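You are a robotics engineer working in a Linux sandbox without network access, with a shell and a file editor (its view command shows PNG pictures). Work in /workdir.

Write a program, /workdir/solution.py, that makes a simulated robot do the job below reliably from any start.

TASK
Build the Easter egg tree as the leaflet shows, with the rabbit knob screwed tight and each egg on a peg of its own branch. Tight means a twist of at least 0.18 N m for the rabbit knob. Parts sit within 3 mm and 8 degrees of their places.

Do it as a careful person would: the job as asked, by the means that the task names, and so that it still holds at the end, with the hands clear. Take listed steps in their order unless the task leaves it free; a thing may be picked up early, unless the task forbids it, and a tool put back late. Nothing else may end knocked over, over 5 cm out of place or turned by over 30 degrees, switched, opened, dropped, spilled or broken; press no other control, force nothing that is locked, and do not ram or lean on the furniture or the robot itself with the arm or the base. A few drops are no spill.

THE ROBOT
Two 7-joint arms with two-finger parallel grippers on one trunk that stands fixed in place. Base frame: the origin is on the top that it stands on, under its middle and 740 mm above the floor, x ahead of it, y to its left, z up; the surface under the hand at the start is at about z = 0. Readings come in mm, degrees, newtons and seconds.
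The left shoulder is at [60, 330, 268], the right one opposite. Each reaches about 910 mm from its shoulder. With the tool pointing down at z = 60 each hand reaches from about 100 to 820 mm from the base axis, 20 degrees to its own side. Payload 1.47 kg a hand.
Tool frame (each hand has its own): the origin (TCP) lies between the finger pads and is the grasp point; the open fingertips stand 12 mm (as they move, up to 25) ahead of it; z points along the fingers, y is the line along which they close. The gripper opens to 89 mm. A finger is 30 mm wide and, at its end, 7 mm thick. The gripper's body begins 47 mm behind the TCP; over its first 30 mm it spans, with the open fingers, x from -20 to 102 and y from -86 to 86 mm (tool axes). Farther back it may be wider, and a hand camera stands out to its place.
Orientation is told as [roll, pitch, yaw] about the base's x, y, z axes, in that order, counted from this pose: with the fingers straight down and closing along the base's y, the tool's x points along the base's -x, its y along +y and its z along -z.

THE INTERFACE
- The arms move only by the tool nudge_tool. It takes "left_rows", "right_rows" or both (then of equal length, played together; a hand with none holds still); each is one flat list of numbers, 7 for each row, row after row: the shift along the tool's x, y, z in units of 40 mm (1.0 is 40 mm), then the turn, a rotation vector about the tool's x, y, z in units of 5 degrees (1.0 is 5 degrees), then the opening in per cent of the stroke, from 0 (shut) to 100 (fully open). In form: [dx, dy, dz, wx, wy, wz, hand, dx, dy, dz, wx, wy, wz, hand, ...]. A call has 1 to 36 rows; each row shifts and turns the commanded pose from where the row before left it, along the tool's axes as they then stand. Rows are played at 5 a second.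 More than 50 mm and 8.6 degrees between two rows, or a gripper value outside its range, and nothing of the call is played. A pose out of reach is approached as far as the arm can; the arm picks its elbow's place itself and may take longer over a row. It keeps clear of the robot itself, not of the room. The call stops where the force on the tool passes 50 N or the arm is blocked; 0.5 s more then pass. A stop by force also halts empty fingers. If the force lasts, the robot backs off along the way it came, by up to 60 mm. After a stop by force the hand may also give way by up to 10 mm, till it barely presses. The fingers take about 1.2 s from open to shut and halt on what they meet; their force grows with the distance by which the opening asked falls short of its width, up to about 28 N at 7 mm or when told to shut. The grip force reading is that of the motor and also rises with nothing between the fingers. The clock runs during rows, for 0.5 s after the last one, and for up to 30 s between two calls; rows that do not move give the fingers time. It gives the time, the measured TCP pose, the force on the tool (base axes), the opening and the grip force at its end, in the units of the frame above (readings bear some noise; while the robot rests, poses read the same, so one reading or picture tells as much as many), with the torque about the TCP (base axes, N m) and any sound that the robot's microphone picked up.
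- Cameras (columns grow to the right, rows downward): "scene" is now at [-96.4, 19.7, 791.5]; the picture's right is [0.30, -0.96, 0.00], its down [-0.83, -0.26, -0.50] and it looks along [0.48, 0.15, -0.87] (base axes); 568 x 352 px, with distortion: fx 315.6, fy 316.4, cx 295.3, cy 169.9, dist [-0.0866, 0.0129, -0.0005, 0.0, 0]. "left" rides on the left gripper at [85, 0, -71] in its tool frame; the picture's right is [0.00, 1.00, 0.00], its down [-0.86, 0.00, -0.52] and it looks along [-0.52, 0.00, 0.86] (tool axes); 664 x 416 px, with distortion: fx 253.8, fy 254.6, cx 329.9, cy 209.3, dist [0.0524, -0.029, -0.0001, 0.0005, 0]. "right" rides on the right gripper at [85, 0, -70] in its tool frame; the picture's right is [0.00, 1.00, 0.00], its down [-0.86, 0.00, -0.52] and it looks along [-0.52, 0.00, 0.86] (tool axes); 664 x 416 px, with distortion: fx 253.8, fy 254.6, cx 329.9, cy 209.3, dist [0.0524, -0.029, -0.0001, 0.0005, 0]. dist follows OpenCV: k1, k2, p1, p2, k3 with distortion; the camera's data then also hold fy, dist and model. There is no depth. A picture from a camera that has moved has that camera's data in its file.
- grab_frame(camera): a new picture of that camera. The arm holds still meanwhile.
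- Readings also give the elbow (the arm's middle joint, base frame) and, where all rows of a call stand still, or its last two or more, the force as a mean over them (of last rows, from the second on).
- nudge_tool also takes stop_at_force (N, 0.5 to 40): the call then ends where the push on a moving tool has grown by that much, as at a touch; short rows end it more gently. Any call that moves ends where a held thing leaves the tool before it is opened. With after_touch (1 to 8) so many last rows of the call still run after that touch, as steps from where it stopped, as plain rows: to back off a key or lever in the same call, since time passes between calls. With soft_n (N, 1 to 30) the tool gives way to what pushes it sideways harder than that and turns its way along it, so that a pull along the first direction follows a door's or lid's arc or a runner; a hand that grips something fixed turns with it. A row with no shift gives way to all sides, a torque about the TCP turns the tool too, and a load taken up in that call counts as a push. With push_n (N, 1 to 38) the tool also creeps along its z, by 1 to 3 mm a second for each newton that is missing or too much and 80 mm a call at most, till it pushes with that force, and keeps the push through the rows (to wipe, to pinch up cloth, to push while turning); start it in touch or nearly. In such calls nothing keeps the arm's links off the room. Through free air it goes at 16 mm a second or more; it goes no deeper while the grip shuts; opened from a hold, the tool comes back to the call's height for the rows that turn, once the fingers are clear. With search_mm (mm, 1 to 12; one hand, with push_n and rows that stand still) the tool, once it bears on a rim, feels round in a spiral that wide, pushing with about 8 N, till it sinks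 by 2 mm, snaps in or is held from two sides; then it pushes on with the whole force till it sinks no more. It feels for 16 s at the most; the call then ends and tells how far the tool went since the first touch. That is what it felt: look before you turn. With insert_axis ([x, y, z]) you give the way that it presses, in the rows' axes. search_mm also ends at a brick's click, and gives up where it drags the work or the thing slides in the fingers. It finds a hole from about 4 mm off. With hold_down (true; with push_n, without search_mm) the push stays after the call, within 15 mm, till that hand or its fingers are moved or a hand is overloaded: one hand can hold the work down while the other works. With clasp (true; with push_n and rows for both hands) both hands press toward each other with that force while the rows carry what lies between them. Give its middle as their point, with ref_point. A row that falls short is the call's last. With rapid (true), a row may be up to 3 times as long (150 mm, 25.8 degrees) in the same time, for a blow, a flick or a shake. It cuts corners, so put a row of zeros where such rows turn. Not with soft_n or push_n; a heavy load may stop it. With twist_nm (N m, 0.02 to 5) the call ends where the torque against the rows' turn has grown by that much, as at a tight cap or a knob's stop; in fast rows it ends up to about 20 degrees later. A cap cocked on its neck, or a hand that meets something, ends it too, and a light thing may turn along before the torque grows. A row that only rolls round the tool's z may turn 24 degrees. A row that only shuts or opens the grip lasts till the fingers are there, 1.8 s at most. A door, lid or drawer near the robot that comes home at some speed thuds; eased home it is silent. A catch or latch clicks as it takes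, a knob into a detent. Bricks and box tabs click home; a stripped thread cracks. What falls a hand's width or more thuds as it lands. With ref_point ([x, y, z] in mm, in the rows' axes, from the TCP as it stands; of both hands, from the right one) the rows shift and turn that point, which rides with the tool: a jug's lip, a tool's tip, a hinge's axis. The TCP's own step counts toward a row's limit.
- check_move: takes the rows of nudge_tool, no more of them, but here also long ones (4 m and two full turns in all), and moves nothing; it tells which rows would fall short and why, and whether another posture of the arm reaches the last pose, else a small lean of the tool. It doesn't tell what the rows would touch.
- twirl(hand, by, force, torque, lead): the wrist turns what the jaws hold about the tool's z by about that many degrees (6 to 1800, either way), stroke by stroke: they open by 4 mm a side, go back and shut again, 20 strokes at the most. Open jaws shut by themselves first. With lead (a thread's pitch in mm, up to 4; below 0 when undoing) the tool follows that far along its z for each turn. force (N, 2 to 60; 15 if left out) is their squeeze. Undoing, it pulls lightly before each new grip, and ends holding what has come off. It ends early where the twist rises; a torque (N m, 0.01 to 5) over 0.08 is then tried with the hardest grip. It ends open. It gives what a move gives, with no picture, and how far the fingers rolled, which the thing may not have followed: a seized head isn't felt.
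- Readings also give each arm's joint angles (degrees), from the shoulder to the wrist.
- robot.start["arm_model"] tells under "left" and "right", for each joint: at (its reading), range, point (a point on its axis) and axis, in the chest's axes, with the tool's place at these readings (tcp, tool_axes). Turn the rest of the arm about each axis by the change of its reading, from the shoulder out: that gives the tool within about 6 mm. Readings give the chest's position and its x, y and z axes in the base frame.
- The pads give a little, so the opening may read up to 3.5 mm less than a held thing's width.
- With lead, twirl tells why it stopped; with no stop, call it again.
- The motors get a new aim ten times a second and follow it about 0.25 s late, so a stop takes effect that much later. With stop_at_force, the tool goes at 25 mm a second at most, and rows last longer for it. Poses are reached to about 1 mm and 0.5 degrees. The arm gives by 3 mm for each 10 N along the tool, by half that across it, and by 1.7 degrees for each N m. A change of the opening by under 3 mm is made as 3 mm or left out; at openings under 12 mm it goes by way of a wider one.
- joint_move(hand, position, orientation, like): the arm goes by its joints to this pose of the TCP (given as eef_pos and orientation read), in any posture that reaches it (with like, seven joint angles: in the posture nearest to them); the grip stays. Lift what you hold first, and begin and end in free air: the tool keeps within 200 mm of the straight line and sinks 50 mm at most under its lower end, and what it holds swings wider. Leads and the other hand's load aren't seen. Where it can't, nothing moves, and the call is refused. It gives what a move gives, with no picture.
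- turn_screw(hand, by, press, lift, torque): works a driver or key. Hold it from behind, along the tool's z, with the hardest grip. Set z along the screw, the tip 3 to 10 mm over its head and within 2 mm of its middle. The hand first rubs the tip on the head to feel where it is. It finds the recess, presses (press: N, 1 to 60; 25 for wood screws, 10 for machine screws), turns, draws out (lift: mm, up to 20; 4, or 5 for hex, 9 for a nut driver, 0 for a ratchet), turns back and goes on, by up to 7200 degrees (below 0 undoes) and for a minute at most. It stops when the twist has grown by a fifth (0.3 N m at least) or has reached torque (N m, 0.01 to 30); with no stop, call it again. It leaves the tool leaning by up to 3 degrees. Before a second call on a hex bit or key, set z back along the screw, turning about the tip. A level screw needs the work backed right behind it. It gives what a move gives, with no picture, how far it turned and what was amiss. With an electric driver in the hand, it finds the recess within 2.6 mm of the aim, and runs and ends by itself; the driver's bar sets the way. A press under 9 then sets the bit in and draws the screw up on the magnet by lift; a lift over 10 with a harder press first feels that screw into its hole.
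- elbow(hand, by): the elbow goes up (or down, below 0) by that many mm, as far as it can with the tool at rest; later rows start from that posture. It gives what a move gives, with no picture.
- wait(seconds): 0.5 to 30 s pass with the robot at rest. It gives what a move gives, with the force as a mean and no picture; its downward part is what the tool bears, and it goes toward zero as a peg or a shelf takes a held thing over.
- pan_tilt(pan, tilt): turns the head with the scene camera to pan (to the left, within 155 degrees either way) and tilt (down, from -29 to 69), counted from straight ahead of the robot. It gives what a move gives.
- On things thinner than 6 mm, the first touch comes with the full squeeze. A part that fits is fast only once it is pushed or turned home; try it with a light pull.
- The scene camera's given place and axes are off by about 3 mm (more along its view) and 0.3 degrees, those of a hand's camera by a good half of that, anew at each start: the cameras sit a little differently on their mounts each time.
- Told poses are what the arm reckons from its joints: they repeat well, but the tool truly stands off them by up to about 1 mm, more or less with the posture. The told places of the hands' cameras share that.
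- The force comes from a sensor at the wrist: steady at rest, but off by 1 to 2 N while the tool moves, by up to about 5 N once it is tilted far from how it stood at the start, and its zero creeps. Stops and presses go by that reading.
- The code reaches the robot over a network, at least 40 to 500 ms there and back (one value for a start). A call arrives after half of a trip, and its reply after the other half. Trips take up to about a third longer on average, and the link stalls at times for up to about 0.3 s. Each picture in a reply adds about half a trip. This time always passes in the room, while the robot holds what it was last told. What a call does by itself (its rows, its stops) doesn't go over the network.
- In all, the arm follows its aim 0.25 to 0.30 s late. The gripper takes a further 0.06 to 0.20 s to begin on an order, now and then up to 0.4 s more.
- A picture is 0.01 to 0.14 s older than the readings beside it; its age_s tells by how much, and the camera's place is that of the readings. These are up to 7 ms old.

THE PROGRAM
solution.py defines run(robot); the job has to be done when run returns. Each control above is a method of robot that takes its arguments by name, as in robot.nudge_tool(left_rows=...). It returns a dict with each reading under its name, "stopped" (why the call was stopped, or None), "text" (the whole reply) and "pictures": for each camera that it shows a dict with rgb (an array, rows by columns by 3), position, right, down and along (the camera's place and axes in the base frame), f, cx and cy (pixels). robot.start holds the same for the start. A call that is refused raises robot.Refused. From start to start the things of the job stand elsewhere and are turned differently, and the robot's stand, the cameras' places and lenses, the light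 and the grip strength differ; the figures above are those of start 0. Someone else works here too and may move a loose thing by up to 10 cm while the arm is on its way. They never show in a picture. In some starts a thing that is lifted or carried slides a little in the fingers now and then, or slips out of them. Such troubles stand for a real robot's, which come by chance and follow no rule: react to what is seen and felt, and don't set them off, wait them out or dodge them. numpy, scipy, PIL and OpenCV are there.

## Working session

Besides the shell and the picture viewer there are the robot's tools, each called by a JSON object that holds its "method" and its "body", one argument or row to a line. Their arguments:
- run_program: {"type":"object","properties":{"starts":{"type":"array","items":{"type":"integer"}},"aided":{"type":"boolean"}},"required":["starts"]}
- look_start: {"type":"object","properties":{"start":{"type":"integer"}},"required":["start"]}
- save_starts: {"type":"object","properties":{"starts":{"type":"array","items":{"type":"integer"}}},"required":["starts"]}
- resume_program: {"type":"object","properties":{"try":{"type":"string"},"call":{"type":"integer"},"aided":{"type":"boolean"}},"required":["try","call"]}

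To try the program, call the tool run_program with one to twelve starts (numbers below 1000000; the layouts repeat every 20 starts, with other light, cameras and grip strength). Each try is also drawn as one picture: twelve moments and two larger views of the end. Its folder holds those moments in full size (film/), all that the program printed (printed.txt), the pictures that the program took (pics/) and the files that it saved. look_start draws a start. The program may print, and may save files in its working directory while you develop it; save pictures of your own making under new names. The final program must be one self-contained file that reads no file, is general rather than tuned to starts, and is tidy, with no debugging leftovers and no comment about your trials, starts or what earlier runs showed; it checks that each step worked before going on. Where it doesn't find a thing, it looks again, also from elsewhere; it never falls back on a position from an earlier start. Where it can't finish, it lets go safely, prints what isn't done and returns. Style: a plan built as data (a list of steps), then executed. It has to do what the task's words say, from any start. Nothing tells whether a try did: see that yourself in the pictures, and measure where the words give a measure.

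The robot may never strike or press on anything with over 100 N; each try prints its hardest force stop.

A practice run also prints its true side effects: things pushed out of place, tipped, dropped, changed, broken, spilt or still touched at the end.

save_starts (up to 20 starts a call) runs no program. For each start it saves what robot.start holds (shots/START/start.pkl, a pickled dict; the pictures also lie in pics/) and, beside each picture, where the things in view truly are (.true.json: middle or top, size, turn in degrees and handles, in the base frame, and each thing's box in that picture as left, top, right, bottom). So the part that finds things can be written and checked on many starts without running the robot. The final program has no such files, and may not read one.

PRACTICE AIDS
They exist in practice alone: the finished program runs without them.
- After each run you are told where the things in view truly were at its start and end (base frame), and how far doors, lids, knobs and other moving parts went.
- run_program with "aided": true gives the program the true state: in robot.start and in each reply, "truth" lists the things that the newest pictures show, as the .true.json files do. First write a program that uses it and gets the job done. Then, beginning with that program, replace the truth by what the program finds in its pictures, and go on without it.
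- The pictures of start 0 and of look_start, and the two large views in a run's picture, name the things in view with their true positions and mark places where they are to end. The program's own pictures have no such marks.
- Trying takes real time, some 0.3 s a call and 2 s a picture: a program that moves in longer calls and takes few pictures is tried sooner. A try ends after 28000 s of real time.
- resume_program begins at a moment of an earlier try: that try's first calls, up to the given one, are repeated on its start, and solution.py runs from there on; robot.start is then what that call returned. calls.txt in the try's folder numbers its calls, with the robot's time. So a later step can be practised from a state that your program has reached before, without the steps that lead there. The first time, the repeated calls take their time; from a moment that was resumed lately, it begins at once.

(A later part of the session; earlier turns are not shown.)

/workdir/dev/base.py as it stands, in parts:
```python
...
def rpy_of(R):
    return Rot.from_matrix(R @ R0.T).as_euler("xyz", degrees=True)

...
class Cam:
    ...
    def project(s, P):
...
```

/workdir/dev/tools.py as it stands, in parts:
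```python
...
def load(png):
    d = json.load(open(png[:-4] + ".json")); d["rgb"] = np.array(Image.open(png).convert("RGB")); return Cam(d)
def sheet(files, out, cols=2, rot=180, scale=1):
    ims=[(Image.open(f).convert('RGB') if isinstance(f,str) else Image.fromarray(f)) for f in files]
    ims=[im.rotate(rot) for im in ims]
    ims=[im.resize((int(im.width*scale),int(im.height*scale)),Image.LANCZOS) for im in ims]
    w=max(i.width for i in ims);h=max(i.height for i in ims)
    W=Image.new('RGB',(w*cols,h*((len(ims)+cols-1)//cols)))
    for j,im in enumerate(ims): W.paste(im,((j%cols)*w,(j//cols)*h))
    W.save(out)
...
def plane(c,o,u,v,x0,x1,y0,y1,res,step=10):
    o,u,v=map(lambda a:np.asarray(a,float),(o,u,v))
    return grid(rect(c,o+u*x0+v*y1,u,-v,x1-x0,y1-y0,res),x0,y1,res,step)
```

View /workdir/pics/a.png

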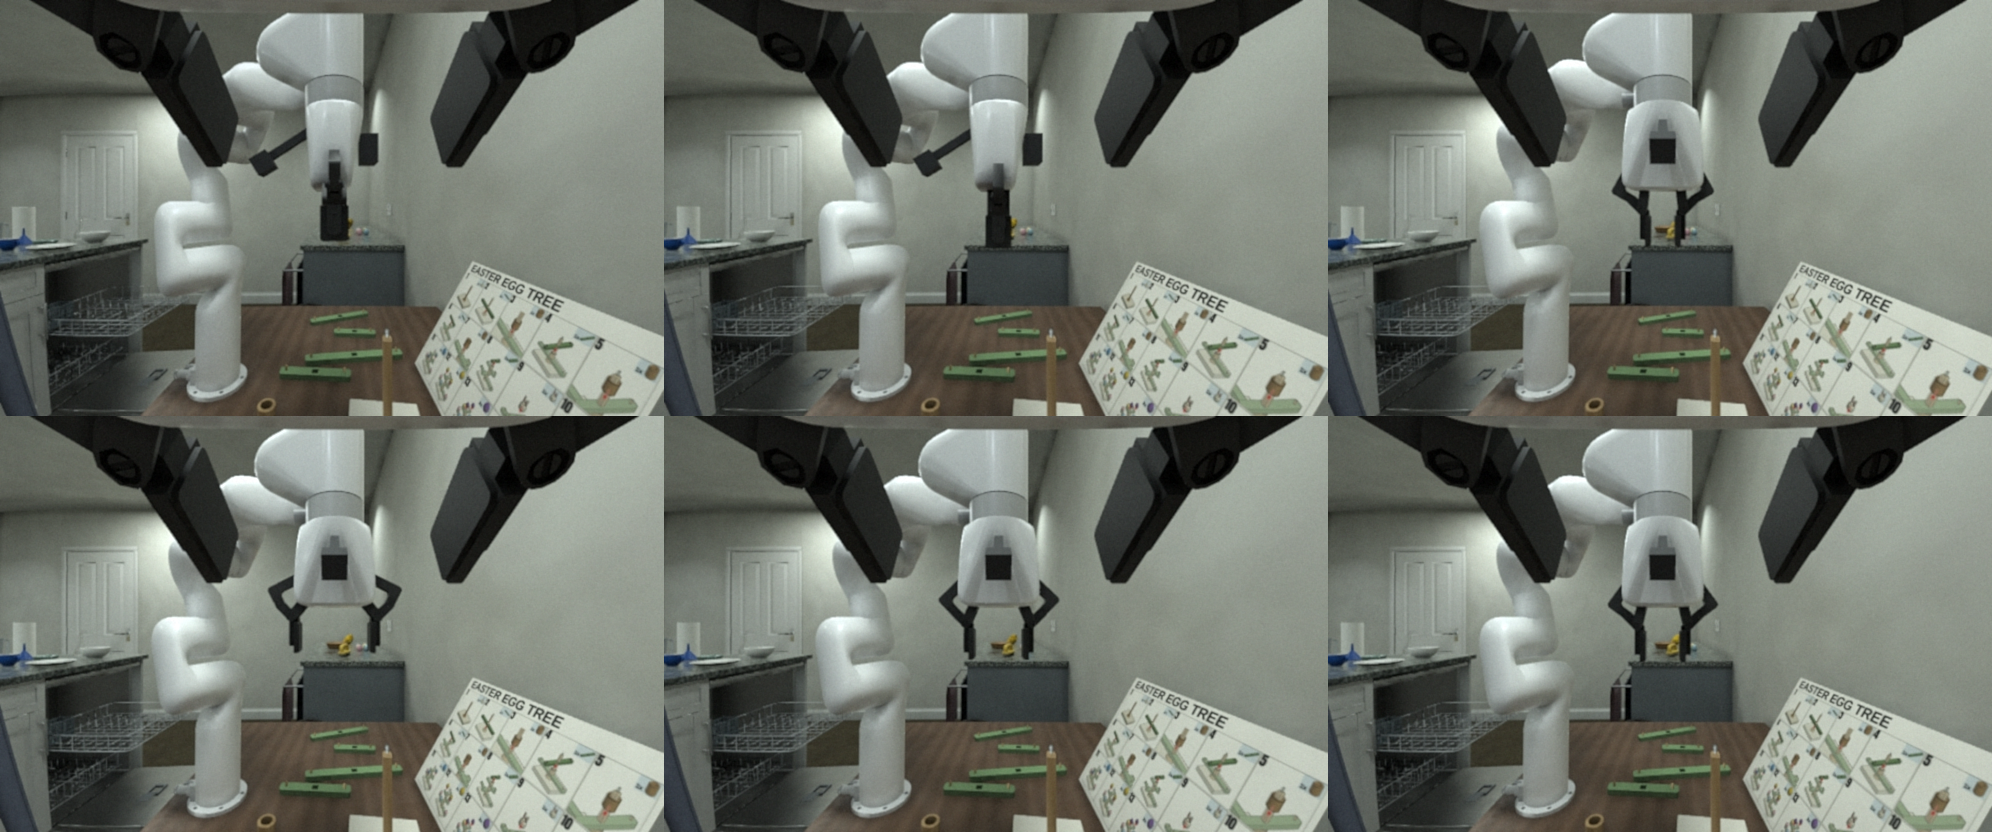

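```bash
cd /workdir/dev; python3 -c "
from tools import *
f=[x for x in sorted(glob.glob('../runs/006_start0/pics/*.png'))[3:] if 'right' in x]
C=[load(x) for x in f]
P=np.array([330,60,380.2]);X=np.array([1,0,0.]);Z=np.array([0,0,1.])
ims=[plane(C[i],P,X,Z,-130,110,-40,260,.4,20) for i in (0,1,2,3,5,7)]
sheet(ims,'../pics/a.png',3,0)
"
```

```text
(no output)
```

View /workdir/pics/a.png

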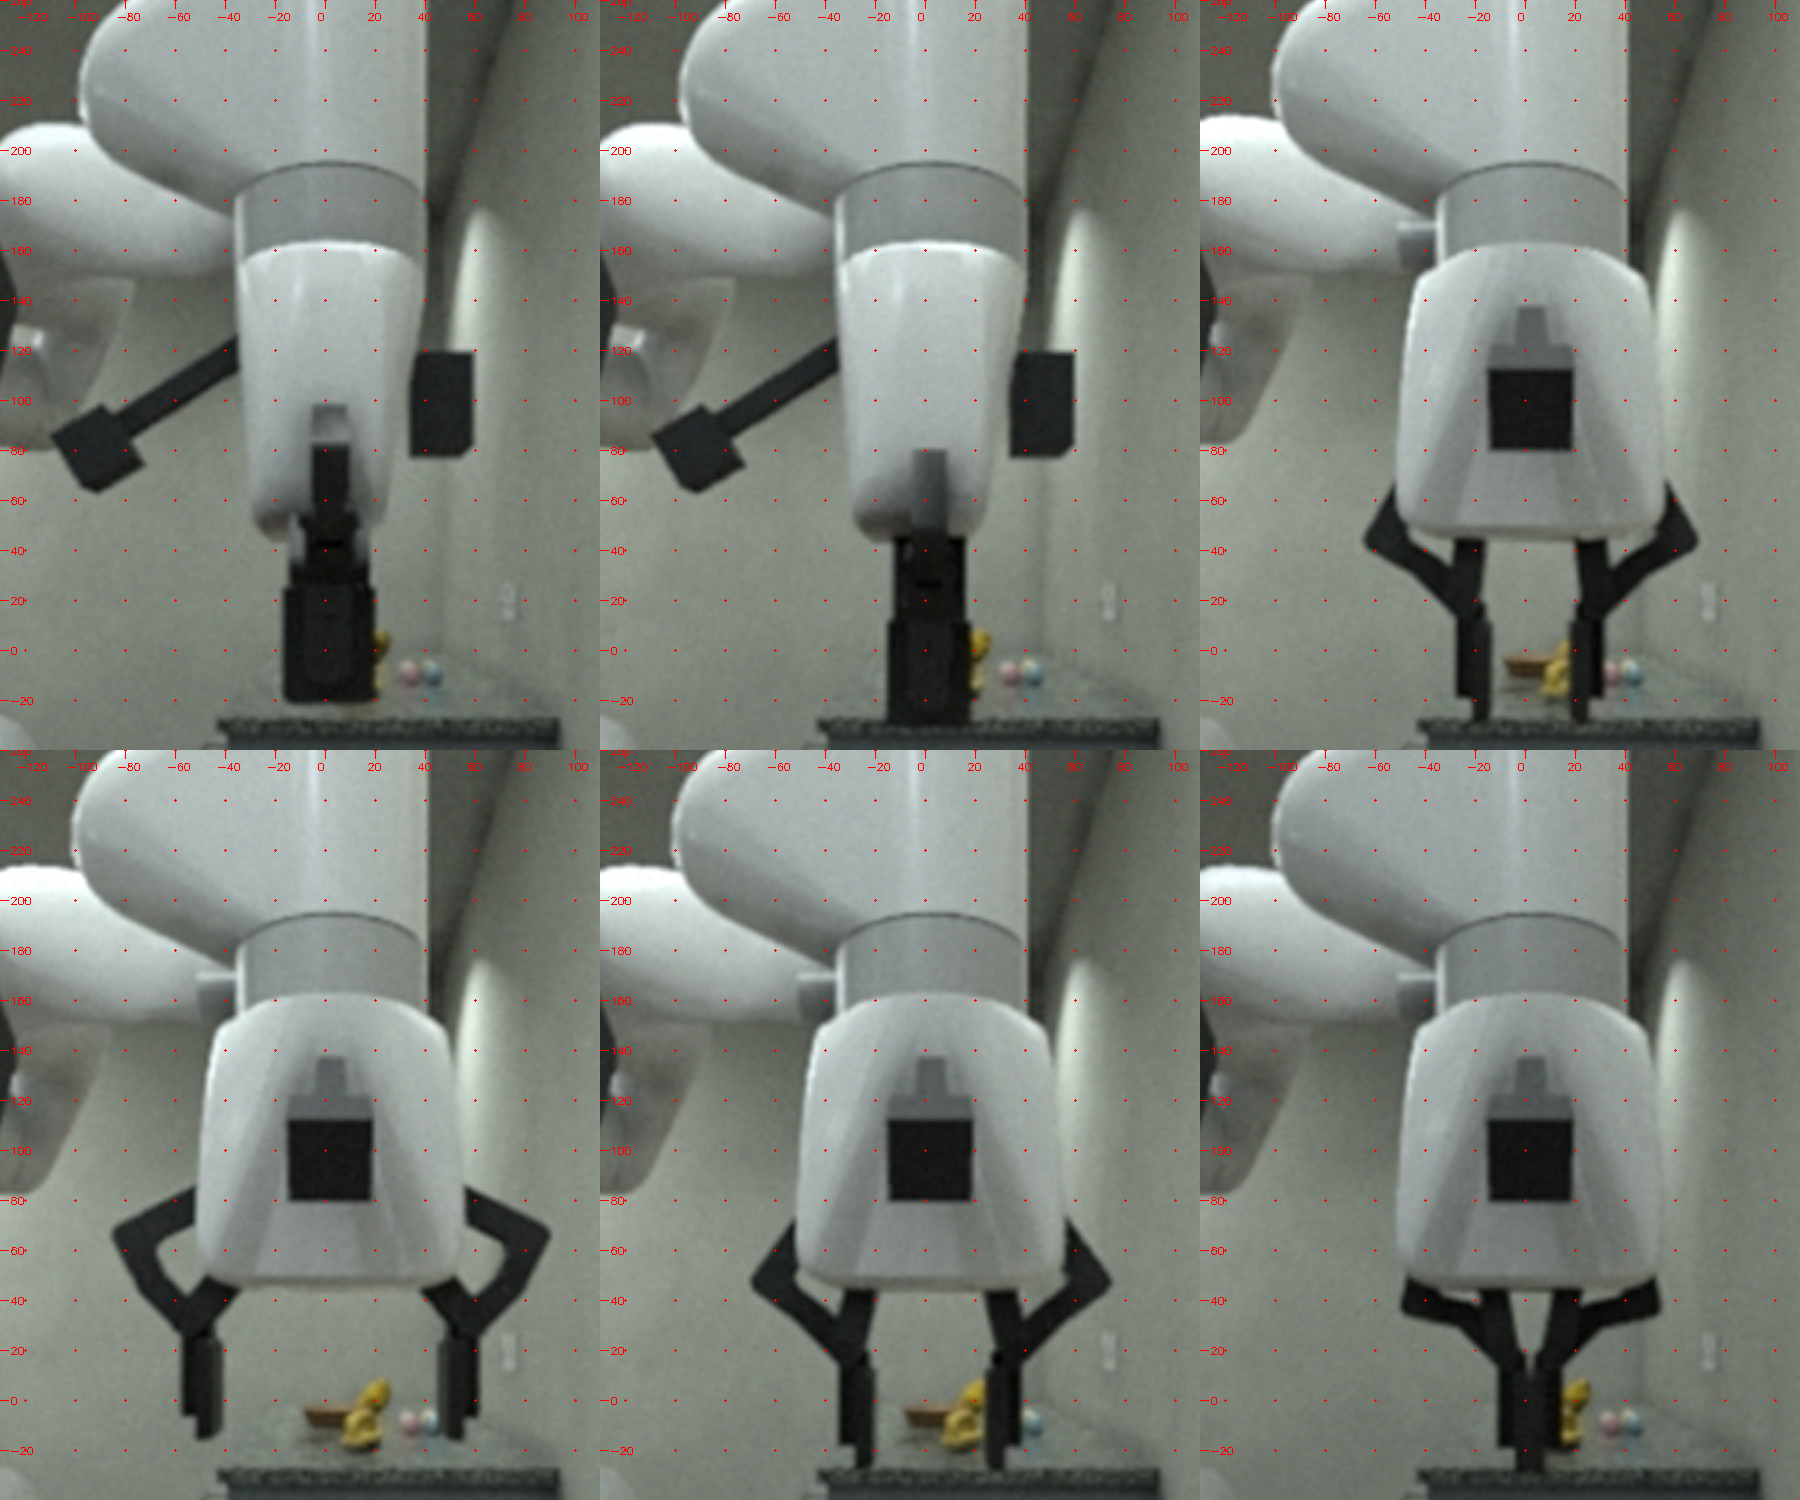

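```bash
cd /workdir/dev; cat > t_kin.py <<'EOF'
from tools import *
np.set_printoptions(suppress=True,precision=1,linewidth=160)
class Chain:
    def __init__(s, m, chest):
        s.at=np.array(m['at']);s.pt=np.array(m['point'])+chest;s.ax=np.array(m['axis']);s.ax/=np.linalg.norm(s.ax,axis=1,keepdims=True)
        s.tcp=np.array(m['tcp'])+chest;s.R=np.array(m['tool_axes']).T
        s.lo,s.hi=np.array(m['range']).T
    def fk(s,q):
        R=np.eye(3);t=np.zeros(3);P=[];A=[]
        for i in range(7):
            P.append(R@s.pt[i]+t);A.append(R@s.ax[i])
            Q=Rot.from_rotvec(s.ax[i]*math.radians(q[i]-s.at[i])).as_matrix()
            t=t+R@(s.pt[i]-Q@s.pt[i]);R=R@Q
        return R@s.tcp+t,R@s.R,np.array(P),np.array(A)
    def follow(s,q,p1,R1,n=60,W=np.ones(7)):
        p0,R0_,_,_=s.fk(q);q=np.array(q,float)
        rv=Rot.from_matrix(R1@R0_.T).as_rotvec()
        for k in range(1,n+3):
            a=min(1,k/n);pt=p0+(p1-p0)*a;Rt=Rot.from_rotvec(rv*a).as_matrix()@R0_
            p,R,P,A=s.fk(q)
            J=np.vstack([np.cross(A,p-P).T/1000,A.T])*W
            e=np.r_[(pt-p)/1000,Rot.from_matrix(Rt@R.T).as_rotvec()]
            q+=np.degrees(W*(J.T@np.linalg.solve(J@J.T+1e-6*np.eye(6),e)))
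        return q
st=pickle.load(open('../shots/0/start.pkl','rb'))
L=Chain(st['arm_model']['left'],np.array(st['chest position']));Rr=Chain(st['arm_model']['right'],np.array(st['chest position']))
p,R,P,A=L.fk(np.zeros(7));print(p,R,P,A)
p,R,P,A=Rr.fk(np.zeros(7));print(p,R,P,A)
T=[(L,[44.9,-17.8,0,110.1,0.1,87.7,-135],[32.2,-18.1,10.2,110.1,3.3,87.8,-48.3]),
(L,[61.4,-31.1,-23.6,121.7,-12,87.3,-138.6],[60.9,-44.5,-12.1,128.1,-8.6,95.7,-128.7]),
(L,[60.9,-44.5,-12.1,128.1,-8.6,95.7,-128.7],[53.9,-44.0,-35.7,132.0,-43.0,56.5,-145.5]),
(L,[53.9,-44.0,-35.7,132.0,-43.0,56.5,-145.5],[59.0,-30.2,-26.4,127.1,-38.6,54.4,-131.9]),
(L,[63.2,-12.1,-19.0,113.6,-34.2,55.7,-122.1],[49.2,-44.2,-40.2,146.4,-50.7,42.8,-140.4]),
(L,[61.4,-31.1,-23.6,121.7,-12,87.3,-138.6],[63.5,-6.1,-36.6,121.6,-3.8,63.4,-157.2]),
(L,[109.4,-104.7,-30.1,139.2,-46.0,137.5,-99.3],[65.0,-102.9,-71.2,167.2,-74.4,106.9,-131.8]),
(Rr,[82.3,-29.5,-48.5,120.3,-22.0,80.9,-138.7],[78.1,-34.6,-43.9,153.7,-28.4,56.3,-123.5]),
(Rr,[78.1,-34.6,-43.9,153.7,-28.4,56.3,-123.5],[96.4,-5.3,-69.7,148.3,-8.7,33.9,-146.1])]
for c,a,b in T:
    p,R,_,_=c.fk(b);print(p,rpy_of(R),c.follow(a,p,R)-b)
EOF
python3 t_kin.py
cat > t_col.py <<'EOF'
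from tools import *
ims=[]
for i in range(20):
    c=load(f'../shots/{i}/pics/000_scene.png')
    ims.append(plane(c,[0,0,0],[0,-1,0],[1,0,0],-950,950,-250,1000,4,100))
sheet(ims,'../pics/a.png',4,0)
EOF
python3 t_col.py
```

```text
[ -41.2  330.1 1150.4] [[-1.  0. -0.]
 [-0. -1. -0.]
 [-0. -0.  1.]] [[  59.9  330.1  268. ]
 [  59.9  330.1  268. ]
 [  59.9  330.1  561.1]
 [ 112.4  330.1  561. ]
 [  34.9  330.   903.6]
 [  34.9  330.   903.6]
 [ -41.2  330.1 1000.6]] [[ 0.  0. -1.]
 [-0.  1.  0.]
 [ 0.  0. -1.]
 [-0.  1.  0.]
 [ 0.  0. -1.]
 [-0.  1.  0.]
 [ 0.  0. -1.]]
[ -40.9 -329.9 1150.3] [[-1.  0.  0.]
 [-0. -1.  0.]
 [ 0.  0.  1.]] [[  59.9 -329.9  268. ]
 [  59.9 -329.9  268. ]
 [  59.9 -329.9  561.1]
 [ 112.4 -329.9  561. ]
 [  34.9 -329.9  903.6]
 [  34.9 -329.9  903.6]
 [ -41.  -329.9 1000.5]] [[ 0.  0.  1.]
 [ 0.  1.  0.]
 [ 0.  0.  1.]
 [ 0.  1. -0.]
 [ 0.  0.  1.]
 [ 0.  1. -0.]
 [ 0.  0.  1.]]
[330.2  60.4 379.5] [ 0.1  0.1 89.9] [ 0.4  0.  -0.3  0.  -0.1 -0.   0.1]
[252.3 170.7 376.4] [ 0.1 -0.1 -0. ] [ 0.3 -0.1 -0.2 -0.  -0.1  0.   0.2]
[495.3 309.9 390.9] [  0.2 -34.8  -0. ] [-0.1  0.1  0.1  0.   0.1 -0.1 -0.1]
[495.2 174.7 391.3] [ -0.3 -35.1   0.1] [ 1.  -0.2 -0.7 -0.1 -0.6  0.3  0.4]
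[485.4 310.1 298.7] [  0.  -34.9  -0.2] [-1.6  0.9  1.1  0.2  1.5 -1.  -1. ]
[459.8 137.2 232.5] [-0.2  0.1 -6. ] [ 0.8 -0.1 -0.7 -0.  -0.1  0.   0.1]
[284.2 344.4  90.4] [ 0.1  0.2 -4.2] [ 28.6 -49.1  13.1  -2.  -13.4  49.8   8.4]
[ 318.8 -158.8  149.8] [-0.2 -0.  -0. ] [ 0.4 -0.2 -0.4 -0.  -0.3  0.1  0.3]
[ 389.6 -157.2   72.9] [0.1 0.1 0.1] [ 0.5 -0.1 -0.5 -0.  -0.2  0.   0.2]
```

View /workdir/pics/a.png

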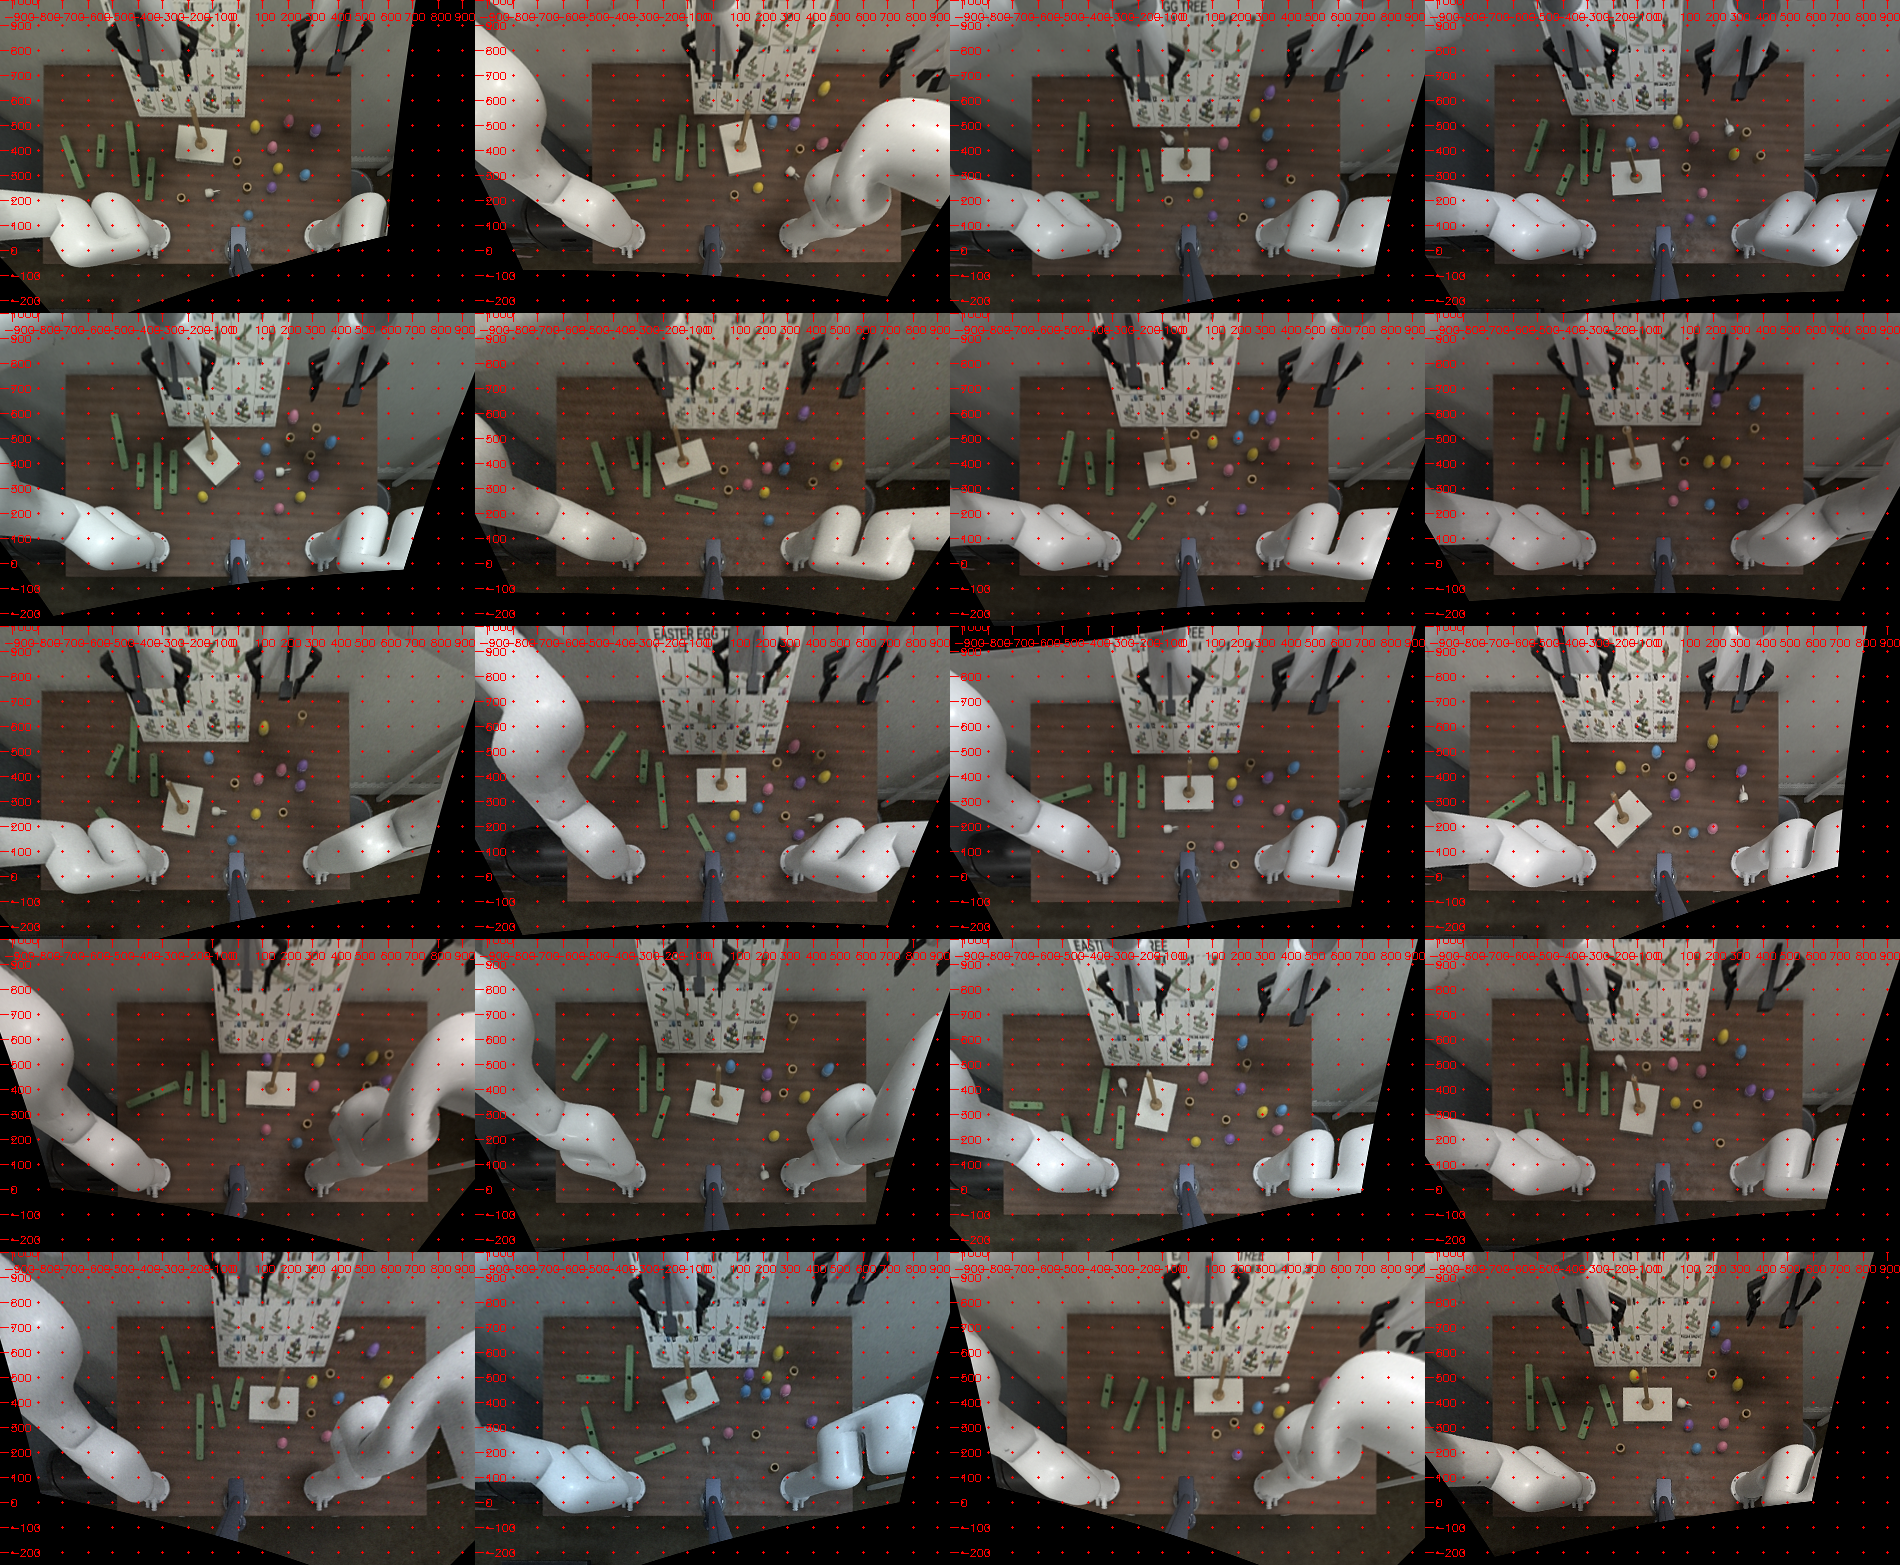

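```bash
cd /workdir/dev; cat > t_col.py <<'EOF'
from tools import *
import collections
np.set_printoptions(suppress=True,precision=2,linewidth=160)
S=collections.defaultdict(list)
pan=[]
for i in range(20):
    row=[]
    for cam in ('scene','left','right'):
        c=load(f'../shots/{i}/pics/000_{cam}.png')
        T=json.load(open(f'../shots/{i}/pics/000_{cam}.true.json'))['things']
        im=cv2.GaussianBlur(c.rgb.astype(np.float32),(0,0),0.8)+4
        F=np.stack([np.log(im[...,0]/im[...,1]),np.log(im[...,2]/im[...,1]),np.log(im[...,1])],-1)
        g=np.stack(np.meshgrid(np.arange(130,500,10),np.arange(-440,440,10),[0]),-1).reshape(-1,3)
        uv=np.round(c.project(g)).astype(int);ok=(uv>=0).all(1)&(uv[:,0]<im.shape[1])&(uv[:,1]<im.shape[0])
        f=F[uv[ok,1],uv[ok,0]]
        ref=np.median(f,0)
        row.append(ref)
        S['table'].extend(f[::20]-ref)
        for t in T:
            P=np.array(t['centre'],float);a=math.radians(t['yaw']);u=np.array([math.cos(a),math.sin(a),0])
            if 'egg' in t['name'] and 'foot' not in t['name']: pts=[P+[0,0,8]]
            elif 'branch' in t['name']: pts=[P+u*30,P-u*30];t['name']='branch'
            elif 'foot' in t['name']: pts=[P*[1,1,0]+u*60+[0,0,24],P*[1,1,0]-u*60+[0,0,24]];
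            elif 'bead' in t['name']: pts=[P+[0,13,17],P+[0,-13,17]]
            else: continue
            for p in pts:
                x,y=np.round(c.project(p)).astype(int)
                if 0<=x<im.shape[1] and 0<=y<im.shape[0]: S[t['name']].append(F[y,x]-ref)
            if 'foot' in t['name']:
                x,y=np.round(c.project(P)).astype(int)
                if 0<=x<im.shape[1] and 0<=y<im.shape[0]: S['post'].append(F[y,x]-ref)
    print(i,*row)
im=np.full((1000,1100,3),30,np.uint8)
col={'table':(120,70,50),'branch':(0,255,0),'egg tree foot':(255,255,255),'wooden bead':(255,140,0),'post':(0,255,255),'pink peg egg':(255,120,160),'blue peg egg':(60,140,255),'yellow peg egg':(255,255,0),'purple peg egg':(180,60,255)}
for k,v in S.items():
    v=np.array(v);print(k,len(v),np.percentile(v,[10,50,90],axis=0).T.tolist().__repr__()[:0],*np.percentile(v,[10,50,90],axis=0).T)
    for a in v: cv2.circle(im,(int(700+a[0]*500),int(350-a[1]*400)),2,col[k],-1)
Image.fromarray(im).save('../pics/a.png')
EOF
python3 t_col.py
```

```text
0 [ 0.17 -0.2   4.28] [ 0.16 -0.18  4.45] [ 0.12 -0.15  4.46]
1 [ 0.2  -0.21  4.22] [ 0.17 -0.18  4.47] [ 0.19 -0.18  4.34]
2 [ 0.15 -0.16  4.11] [ 0.14 -0.2   4.03] [ 0.16 -0.15  4.13]
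3 [ 0.15 -0.12  4.16] [ 0.1  -0.1   4.28] [ 0.18 -0.15  4.  ]
4 [ 0.11 -0.14  4.35] [ 0.1  -0.16  4.15] [ 0.17 -0.18  4.21]
5 [ 0.2  -0.22  4.18] [ 0.19 -0.2   4.18] [ 0.2  -0.21  4.42]
6 [ 0.19 -0.17  4.14] [ 0.23 -0.18  4.23] [ 0.2  -0.15  4.27]
7 [ 0.21 -0.17  3.95] [ 0.18 -0.16  3.9 ] [ 0.13 -0.12  4.12]
8 [ 0.17 -0.17  4.22] [ 0.17 -0.18  4.2 ] [ 0.18 -0.18  4.25]
9 [ 0.17 -0.14  4.19] [ 0.15 -0.12  4.25] [ 0.19 -0.14  4.31]
10 [ 0.17 -0.13  4.2 ] [ 0.15 -0.14  4.02] [ 0.2  -0.15  4.21]
11 [ 0.19 -0.15  4.3 ] [ 0.19 -0.13  4.26] [ 0.17 -0.12  4.47]
12 [ 0.22 -0.18  4.09] [ 0.24 -0.21  4.54] [ 0.19 -0.13  4.62]
13 [ 0.14 -0.15  4.15] [ 0.18 -0.15  4.06] [ 0.2  -0.15  4.2 ]
14 [ 0.14 -0.12  4.36] [ 0.16 -0.12  4.37] [ 0.14 -0.1   4.48]
15 [ 0.21 -0.17  4.16] [ 0.16 -0.16  4.12] [ 0.17 -0.15  4.27]
16 [ 0.15 -0.12  4.15] [ 0.15 -0.12  4.19] [ 0.14 -0.1   4.17]
17 [ 0.05 -0.06  4.25] [ 0.16 -0.12  4.18] [ 0.13 -0.08  4.32]
18 [ 0.18 -0.18  4.23] [ 0.17 -0.2   4.49] [ 0.19 -0.2   4.38]
19 [ 0.2  -0.19  4.23] [ 0.15 -0.17  4.26] [ 0.15 -0.14  4.36]
table 6154  [-0.17 -0.    0.03] [-0.09  0.    0.09] [-0.3   0.    0.76]
egg tree foot 99  [-0.17 -0.16 -0.14] [0.06 0.09 0.1 ] [0.77 0.95 1.02]
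post 44  [-0.02  0.01  0.03] [-0.19 -0.15 -0.1 ] [0.04 0.22 0.37]
branch 288  [-0.39 -0.37 -0.35] [-0.18 -0.17 -0.15] [0.27 0.47 0.61]
wooden bead 261  [-0.03 -0.01  0.03] [-0.18 -0.11 -0.05] [-0.04  0.41  0.64]
pink peg egg 88  [0.23 0.27 0.29] [0.26 0.29 0.31] [0.17 0.43 0.56]
blue peg egg 81  [-0.58 -0.56 -0.52] [0.36 0.39 0.42] [0.44 0.6  0.71]
yellow peg egg 95  [-0.06 -0.05 -0.03] [-0.84 -0.78 -0.68] [0.62 0.78 0.88]
purple peg egg 87  [0.04 0.06 0.07] [0.54 0.59 0.62] [0.13 0.27 0.43]
```

View /workdir/pics/a.png

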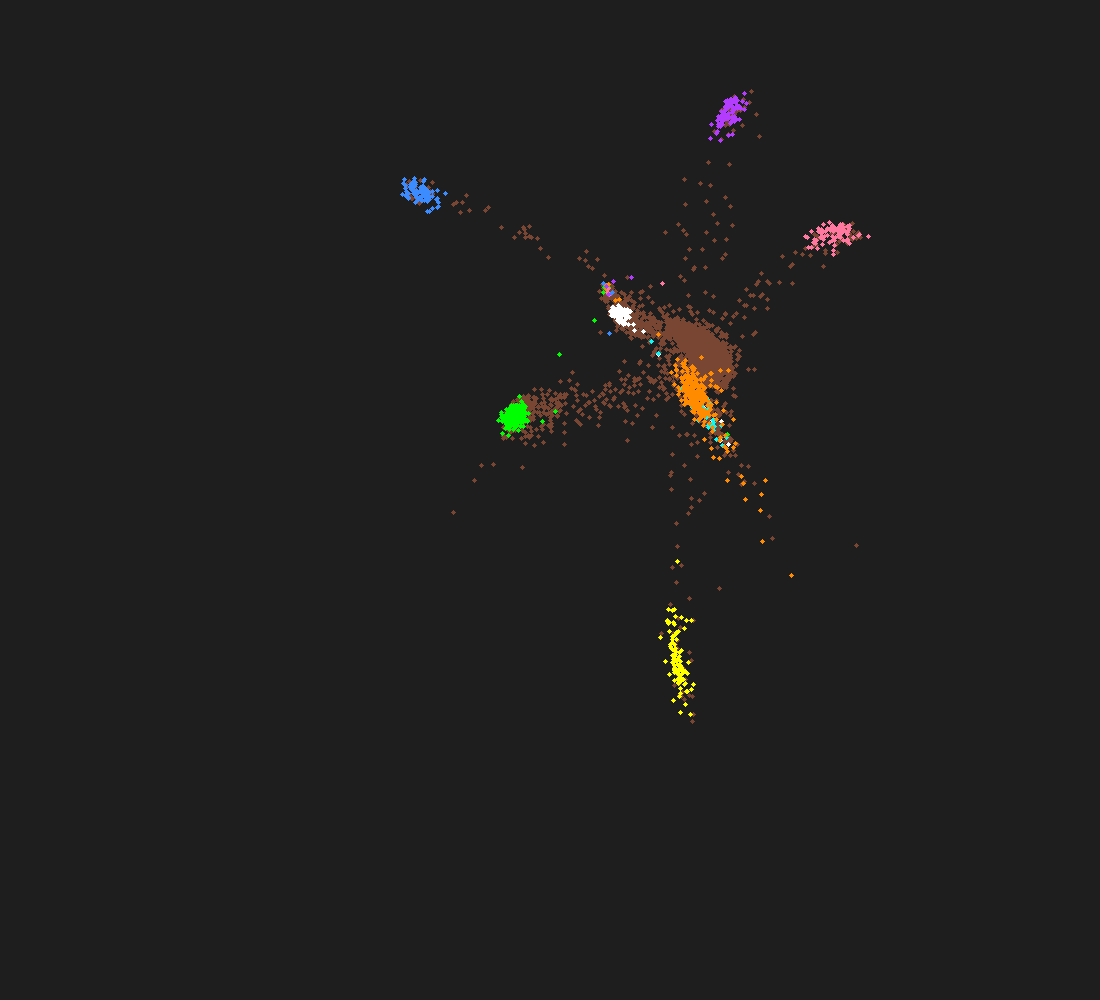

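```bash
cd /workdir/dev; cat > t_col2.py <<'EOF'
from tools import *
np.set_printoptions(suppress=True,precision=2,linewidth=160)
f=sorted(glob.glob('../runs/005_start0/pics/*left.png'))
def feat(c,s=0.8):
    im=cv2.GaussianBlur(c.rgb.astype(np.float32),(0,0),s)+4
    return np.stack([np.log(im[...,0]/im[...,1]),np.log(im[...,2]/im[...,1]),np.log(im[...,1])],-1)
for x in f:
    c=load(x);F=feat(c);out=[]
    for P in ([415+45,142+70,24],[415-45,142-60,24],[284-40,348,15],[415-60,142+80,24]):
        u,v=np.round(c.project(P)).astype(int)
        if 2<=u<662 and 2<=v<414: out.append(F[v-2:v+3,u-2:u+3].mean((0,1)))
        else: out.append('-')
    print(x[-12:],*out,'med',np.median(F[:250].reshape(-1,3),0), 'mean',c.rgb.mean().round())
ims=[]
for x in [f[2],f[15],f[16],f[20],'../shots/5/pics/000_right.png','../shots/7/pics/000_right.png','../shots/17/pics/000_right.png','../shots/5/pics/000_scene.png','../shots/13/pics/000_right.png']:
    c=load(x);F=feat(c,1.0);ref=np.median(F[:200].reshape(-1,3),0)
    d=F-ref
    v=np.stack([128+d[...,0]*500,128-(d[...,0]+d[...,1])*500,128+d[...,1]*500],-1)
    ims.append(np.clip(v,0,255).astype(np.uint8))
sheet(ims,'../pics/a.png',3)
EOF
python3 t_col2.py
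```

```text
000_left.png [ 0.   -0.1   5.32] [ 0.   -0.09  5.38] [-0.21 -0.35  4.92] [ 0.01 -0.11  4.88] med [ 0.16 -0.2   4.39] mean 96.0
002_left.png [ 0.01 -0.13  4.97] [-0.   -0.09  5.43] - [ 0.07 -0.13  4.72] med [ 0.16 -0.19  4.45] mean 105.0
004_left.png [ 0.01 -0.14  4.88] [ 0.   -0.09  5.37] - [ 0.05 -0.14  4.48] med [ 0.16 -0.19  4.39] mean 95.0
006_left.png [ 0.   -0.13  5.02] - - - med [ 0.15 -0.18  4.52] mean 113.0
009_left.png [ 0.   -0.14  4.99] [-0.   -0.09  5.44] - - med [ 0.13 -0.15  4.65] mean 114.0
011_left.png [ 0.01 -0.14  4.86] [ 0.   -0.09  5.38] - [ 0.04 -0.11  4.89] med [ 0.07 -0.15  4.61] mean 105.0
013_left.png [ 0.01 -0.14  4.85] [ 0.   -0.09  5.37] - [ 0.06 -0.12  4.81] med [ 0.07 -0.15  4.6 ] mean 103.0
017_left.png - - - - med [ 0.   -0.1   5.02] mean 137.0
019_left.png [ 0.   -0.1   5.49] - - - med [ 0.01 -0.11  4.99] mean 137.0
024_left.png [ 0.   -0.1   5.36] [ 0.   -0.1   5.41] [-0.21 -0.34  5.02] [ 0.04 -0.12  3.16] med [ 0.15 -0.19  4.43] mean 79.0
026_left.png [ 0.01 -0.2   3.15] - - [ 0.02 -0.12  5.01] med [ 0.14 -0.19  4.52] mean 82.0
029_left.png - - [-0.21 -0.34  5.03] [ 0.04 -0.12  3.37] med [ 0.15 -0.19  4.47] mean 76.0
031_left.png - - [-0.21 -0.38  4.56] [ 0.01 -0.11  5.1 ] med [ 0.14 -0.21  4.46] mean 76.0
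033_left.png - - [-0.21 -0.38  4.37] [ 0.01 -0.11  4.94] med [ 0.15 -0.22  4.28] mean 63.0
035_left.png - - [-0.21 -0.36  4.61] [ 0.02 -0.12  5.05] med [ 0.14 -0.21  4.5 ] mean 79.0
040_left.png [ 0.02 -0.11  3.41] [-0.   -0.1   5.34] - [ 0.01 -0.12  4.74] med [ 0.17 -0.2   4.35] mean 74.0
042_left.png - [-0.   -0.1   5.33] - [ 0.01 -0.08  2.98] med [ 0.16 -0.19  4.32] mean 66.0
045_left.png - [-0.  -0.1  5.4] - - med [ 0.16 -0.18  4.39] mean 74.0
047_left.png - - - - med [ 0.16 -0.19  4.38] mean 71.0
049_left.png - - - - med [ 0.15 -0.18  4.5 ] mean 83.0
051_left.png - - - - med [ 0.16 -0.18  4.48] mean 80.0
053_left.png - - - - med [ 0.16 -0.19  4.39] mean 73.0
```

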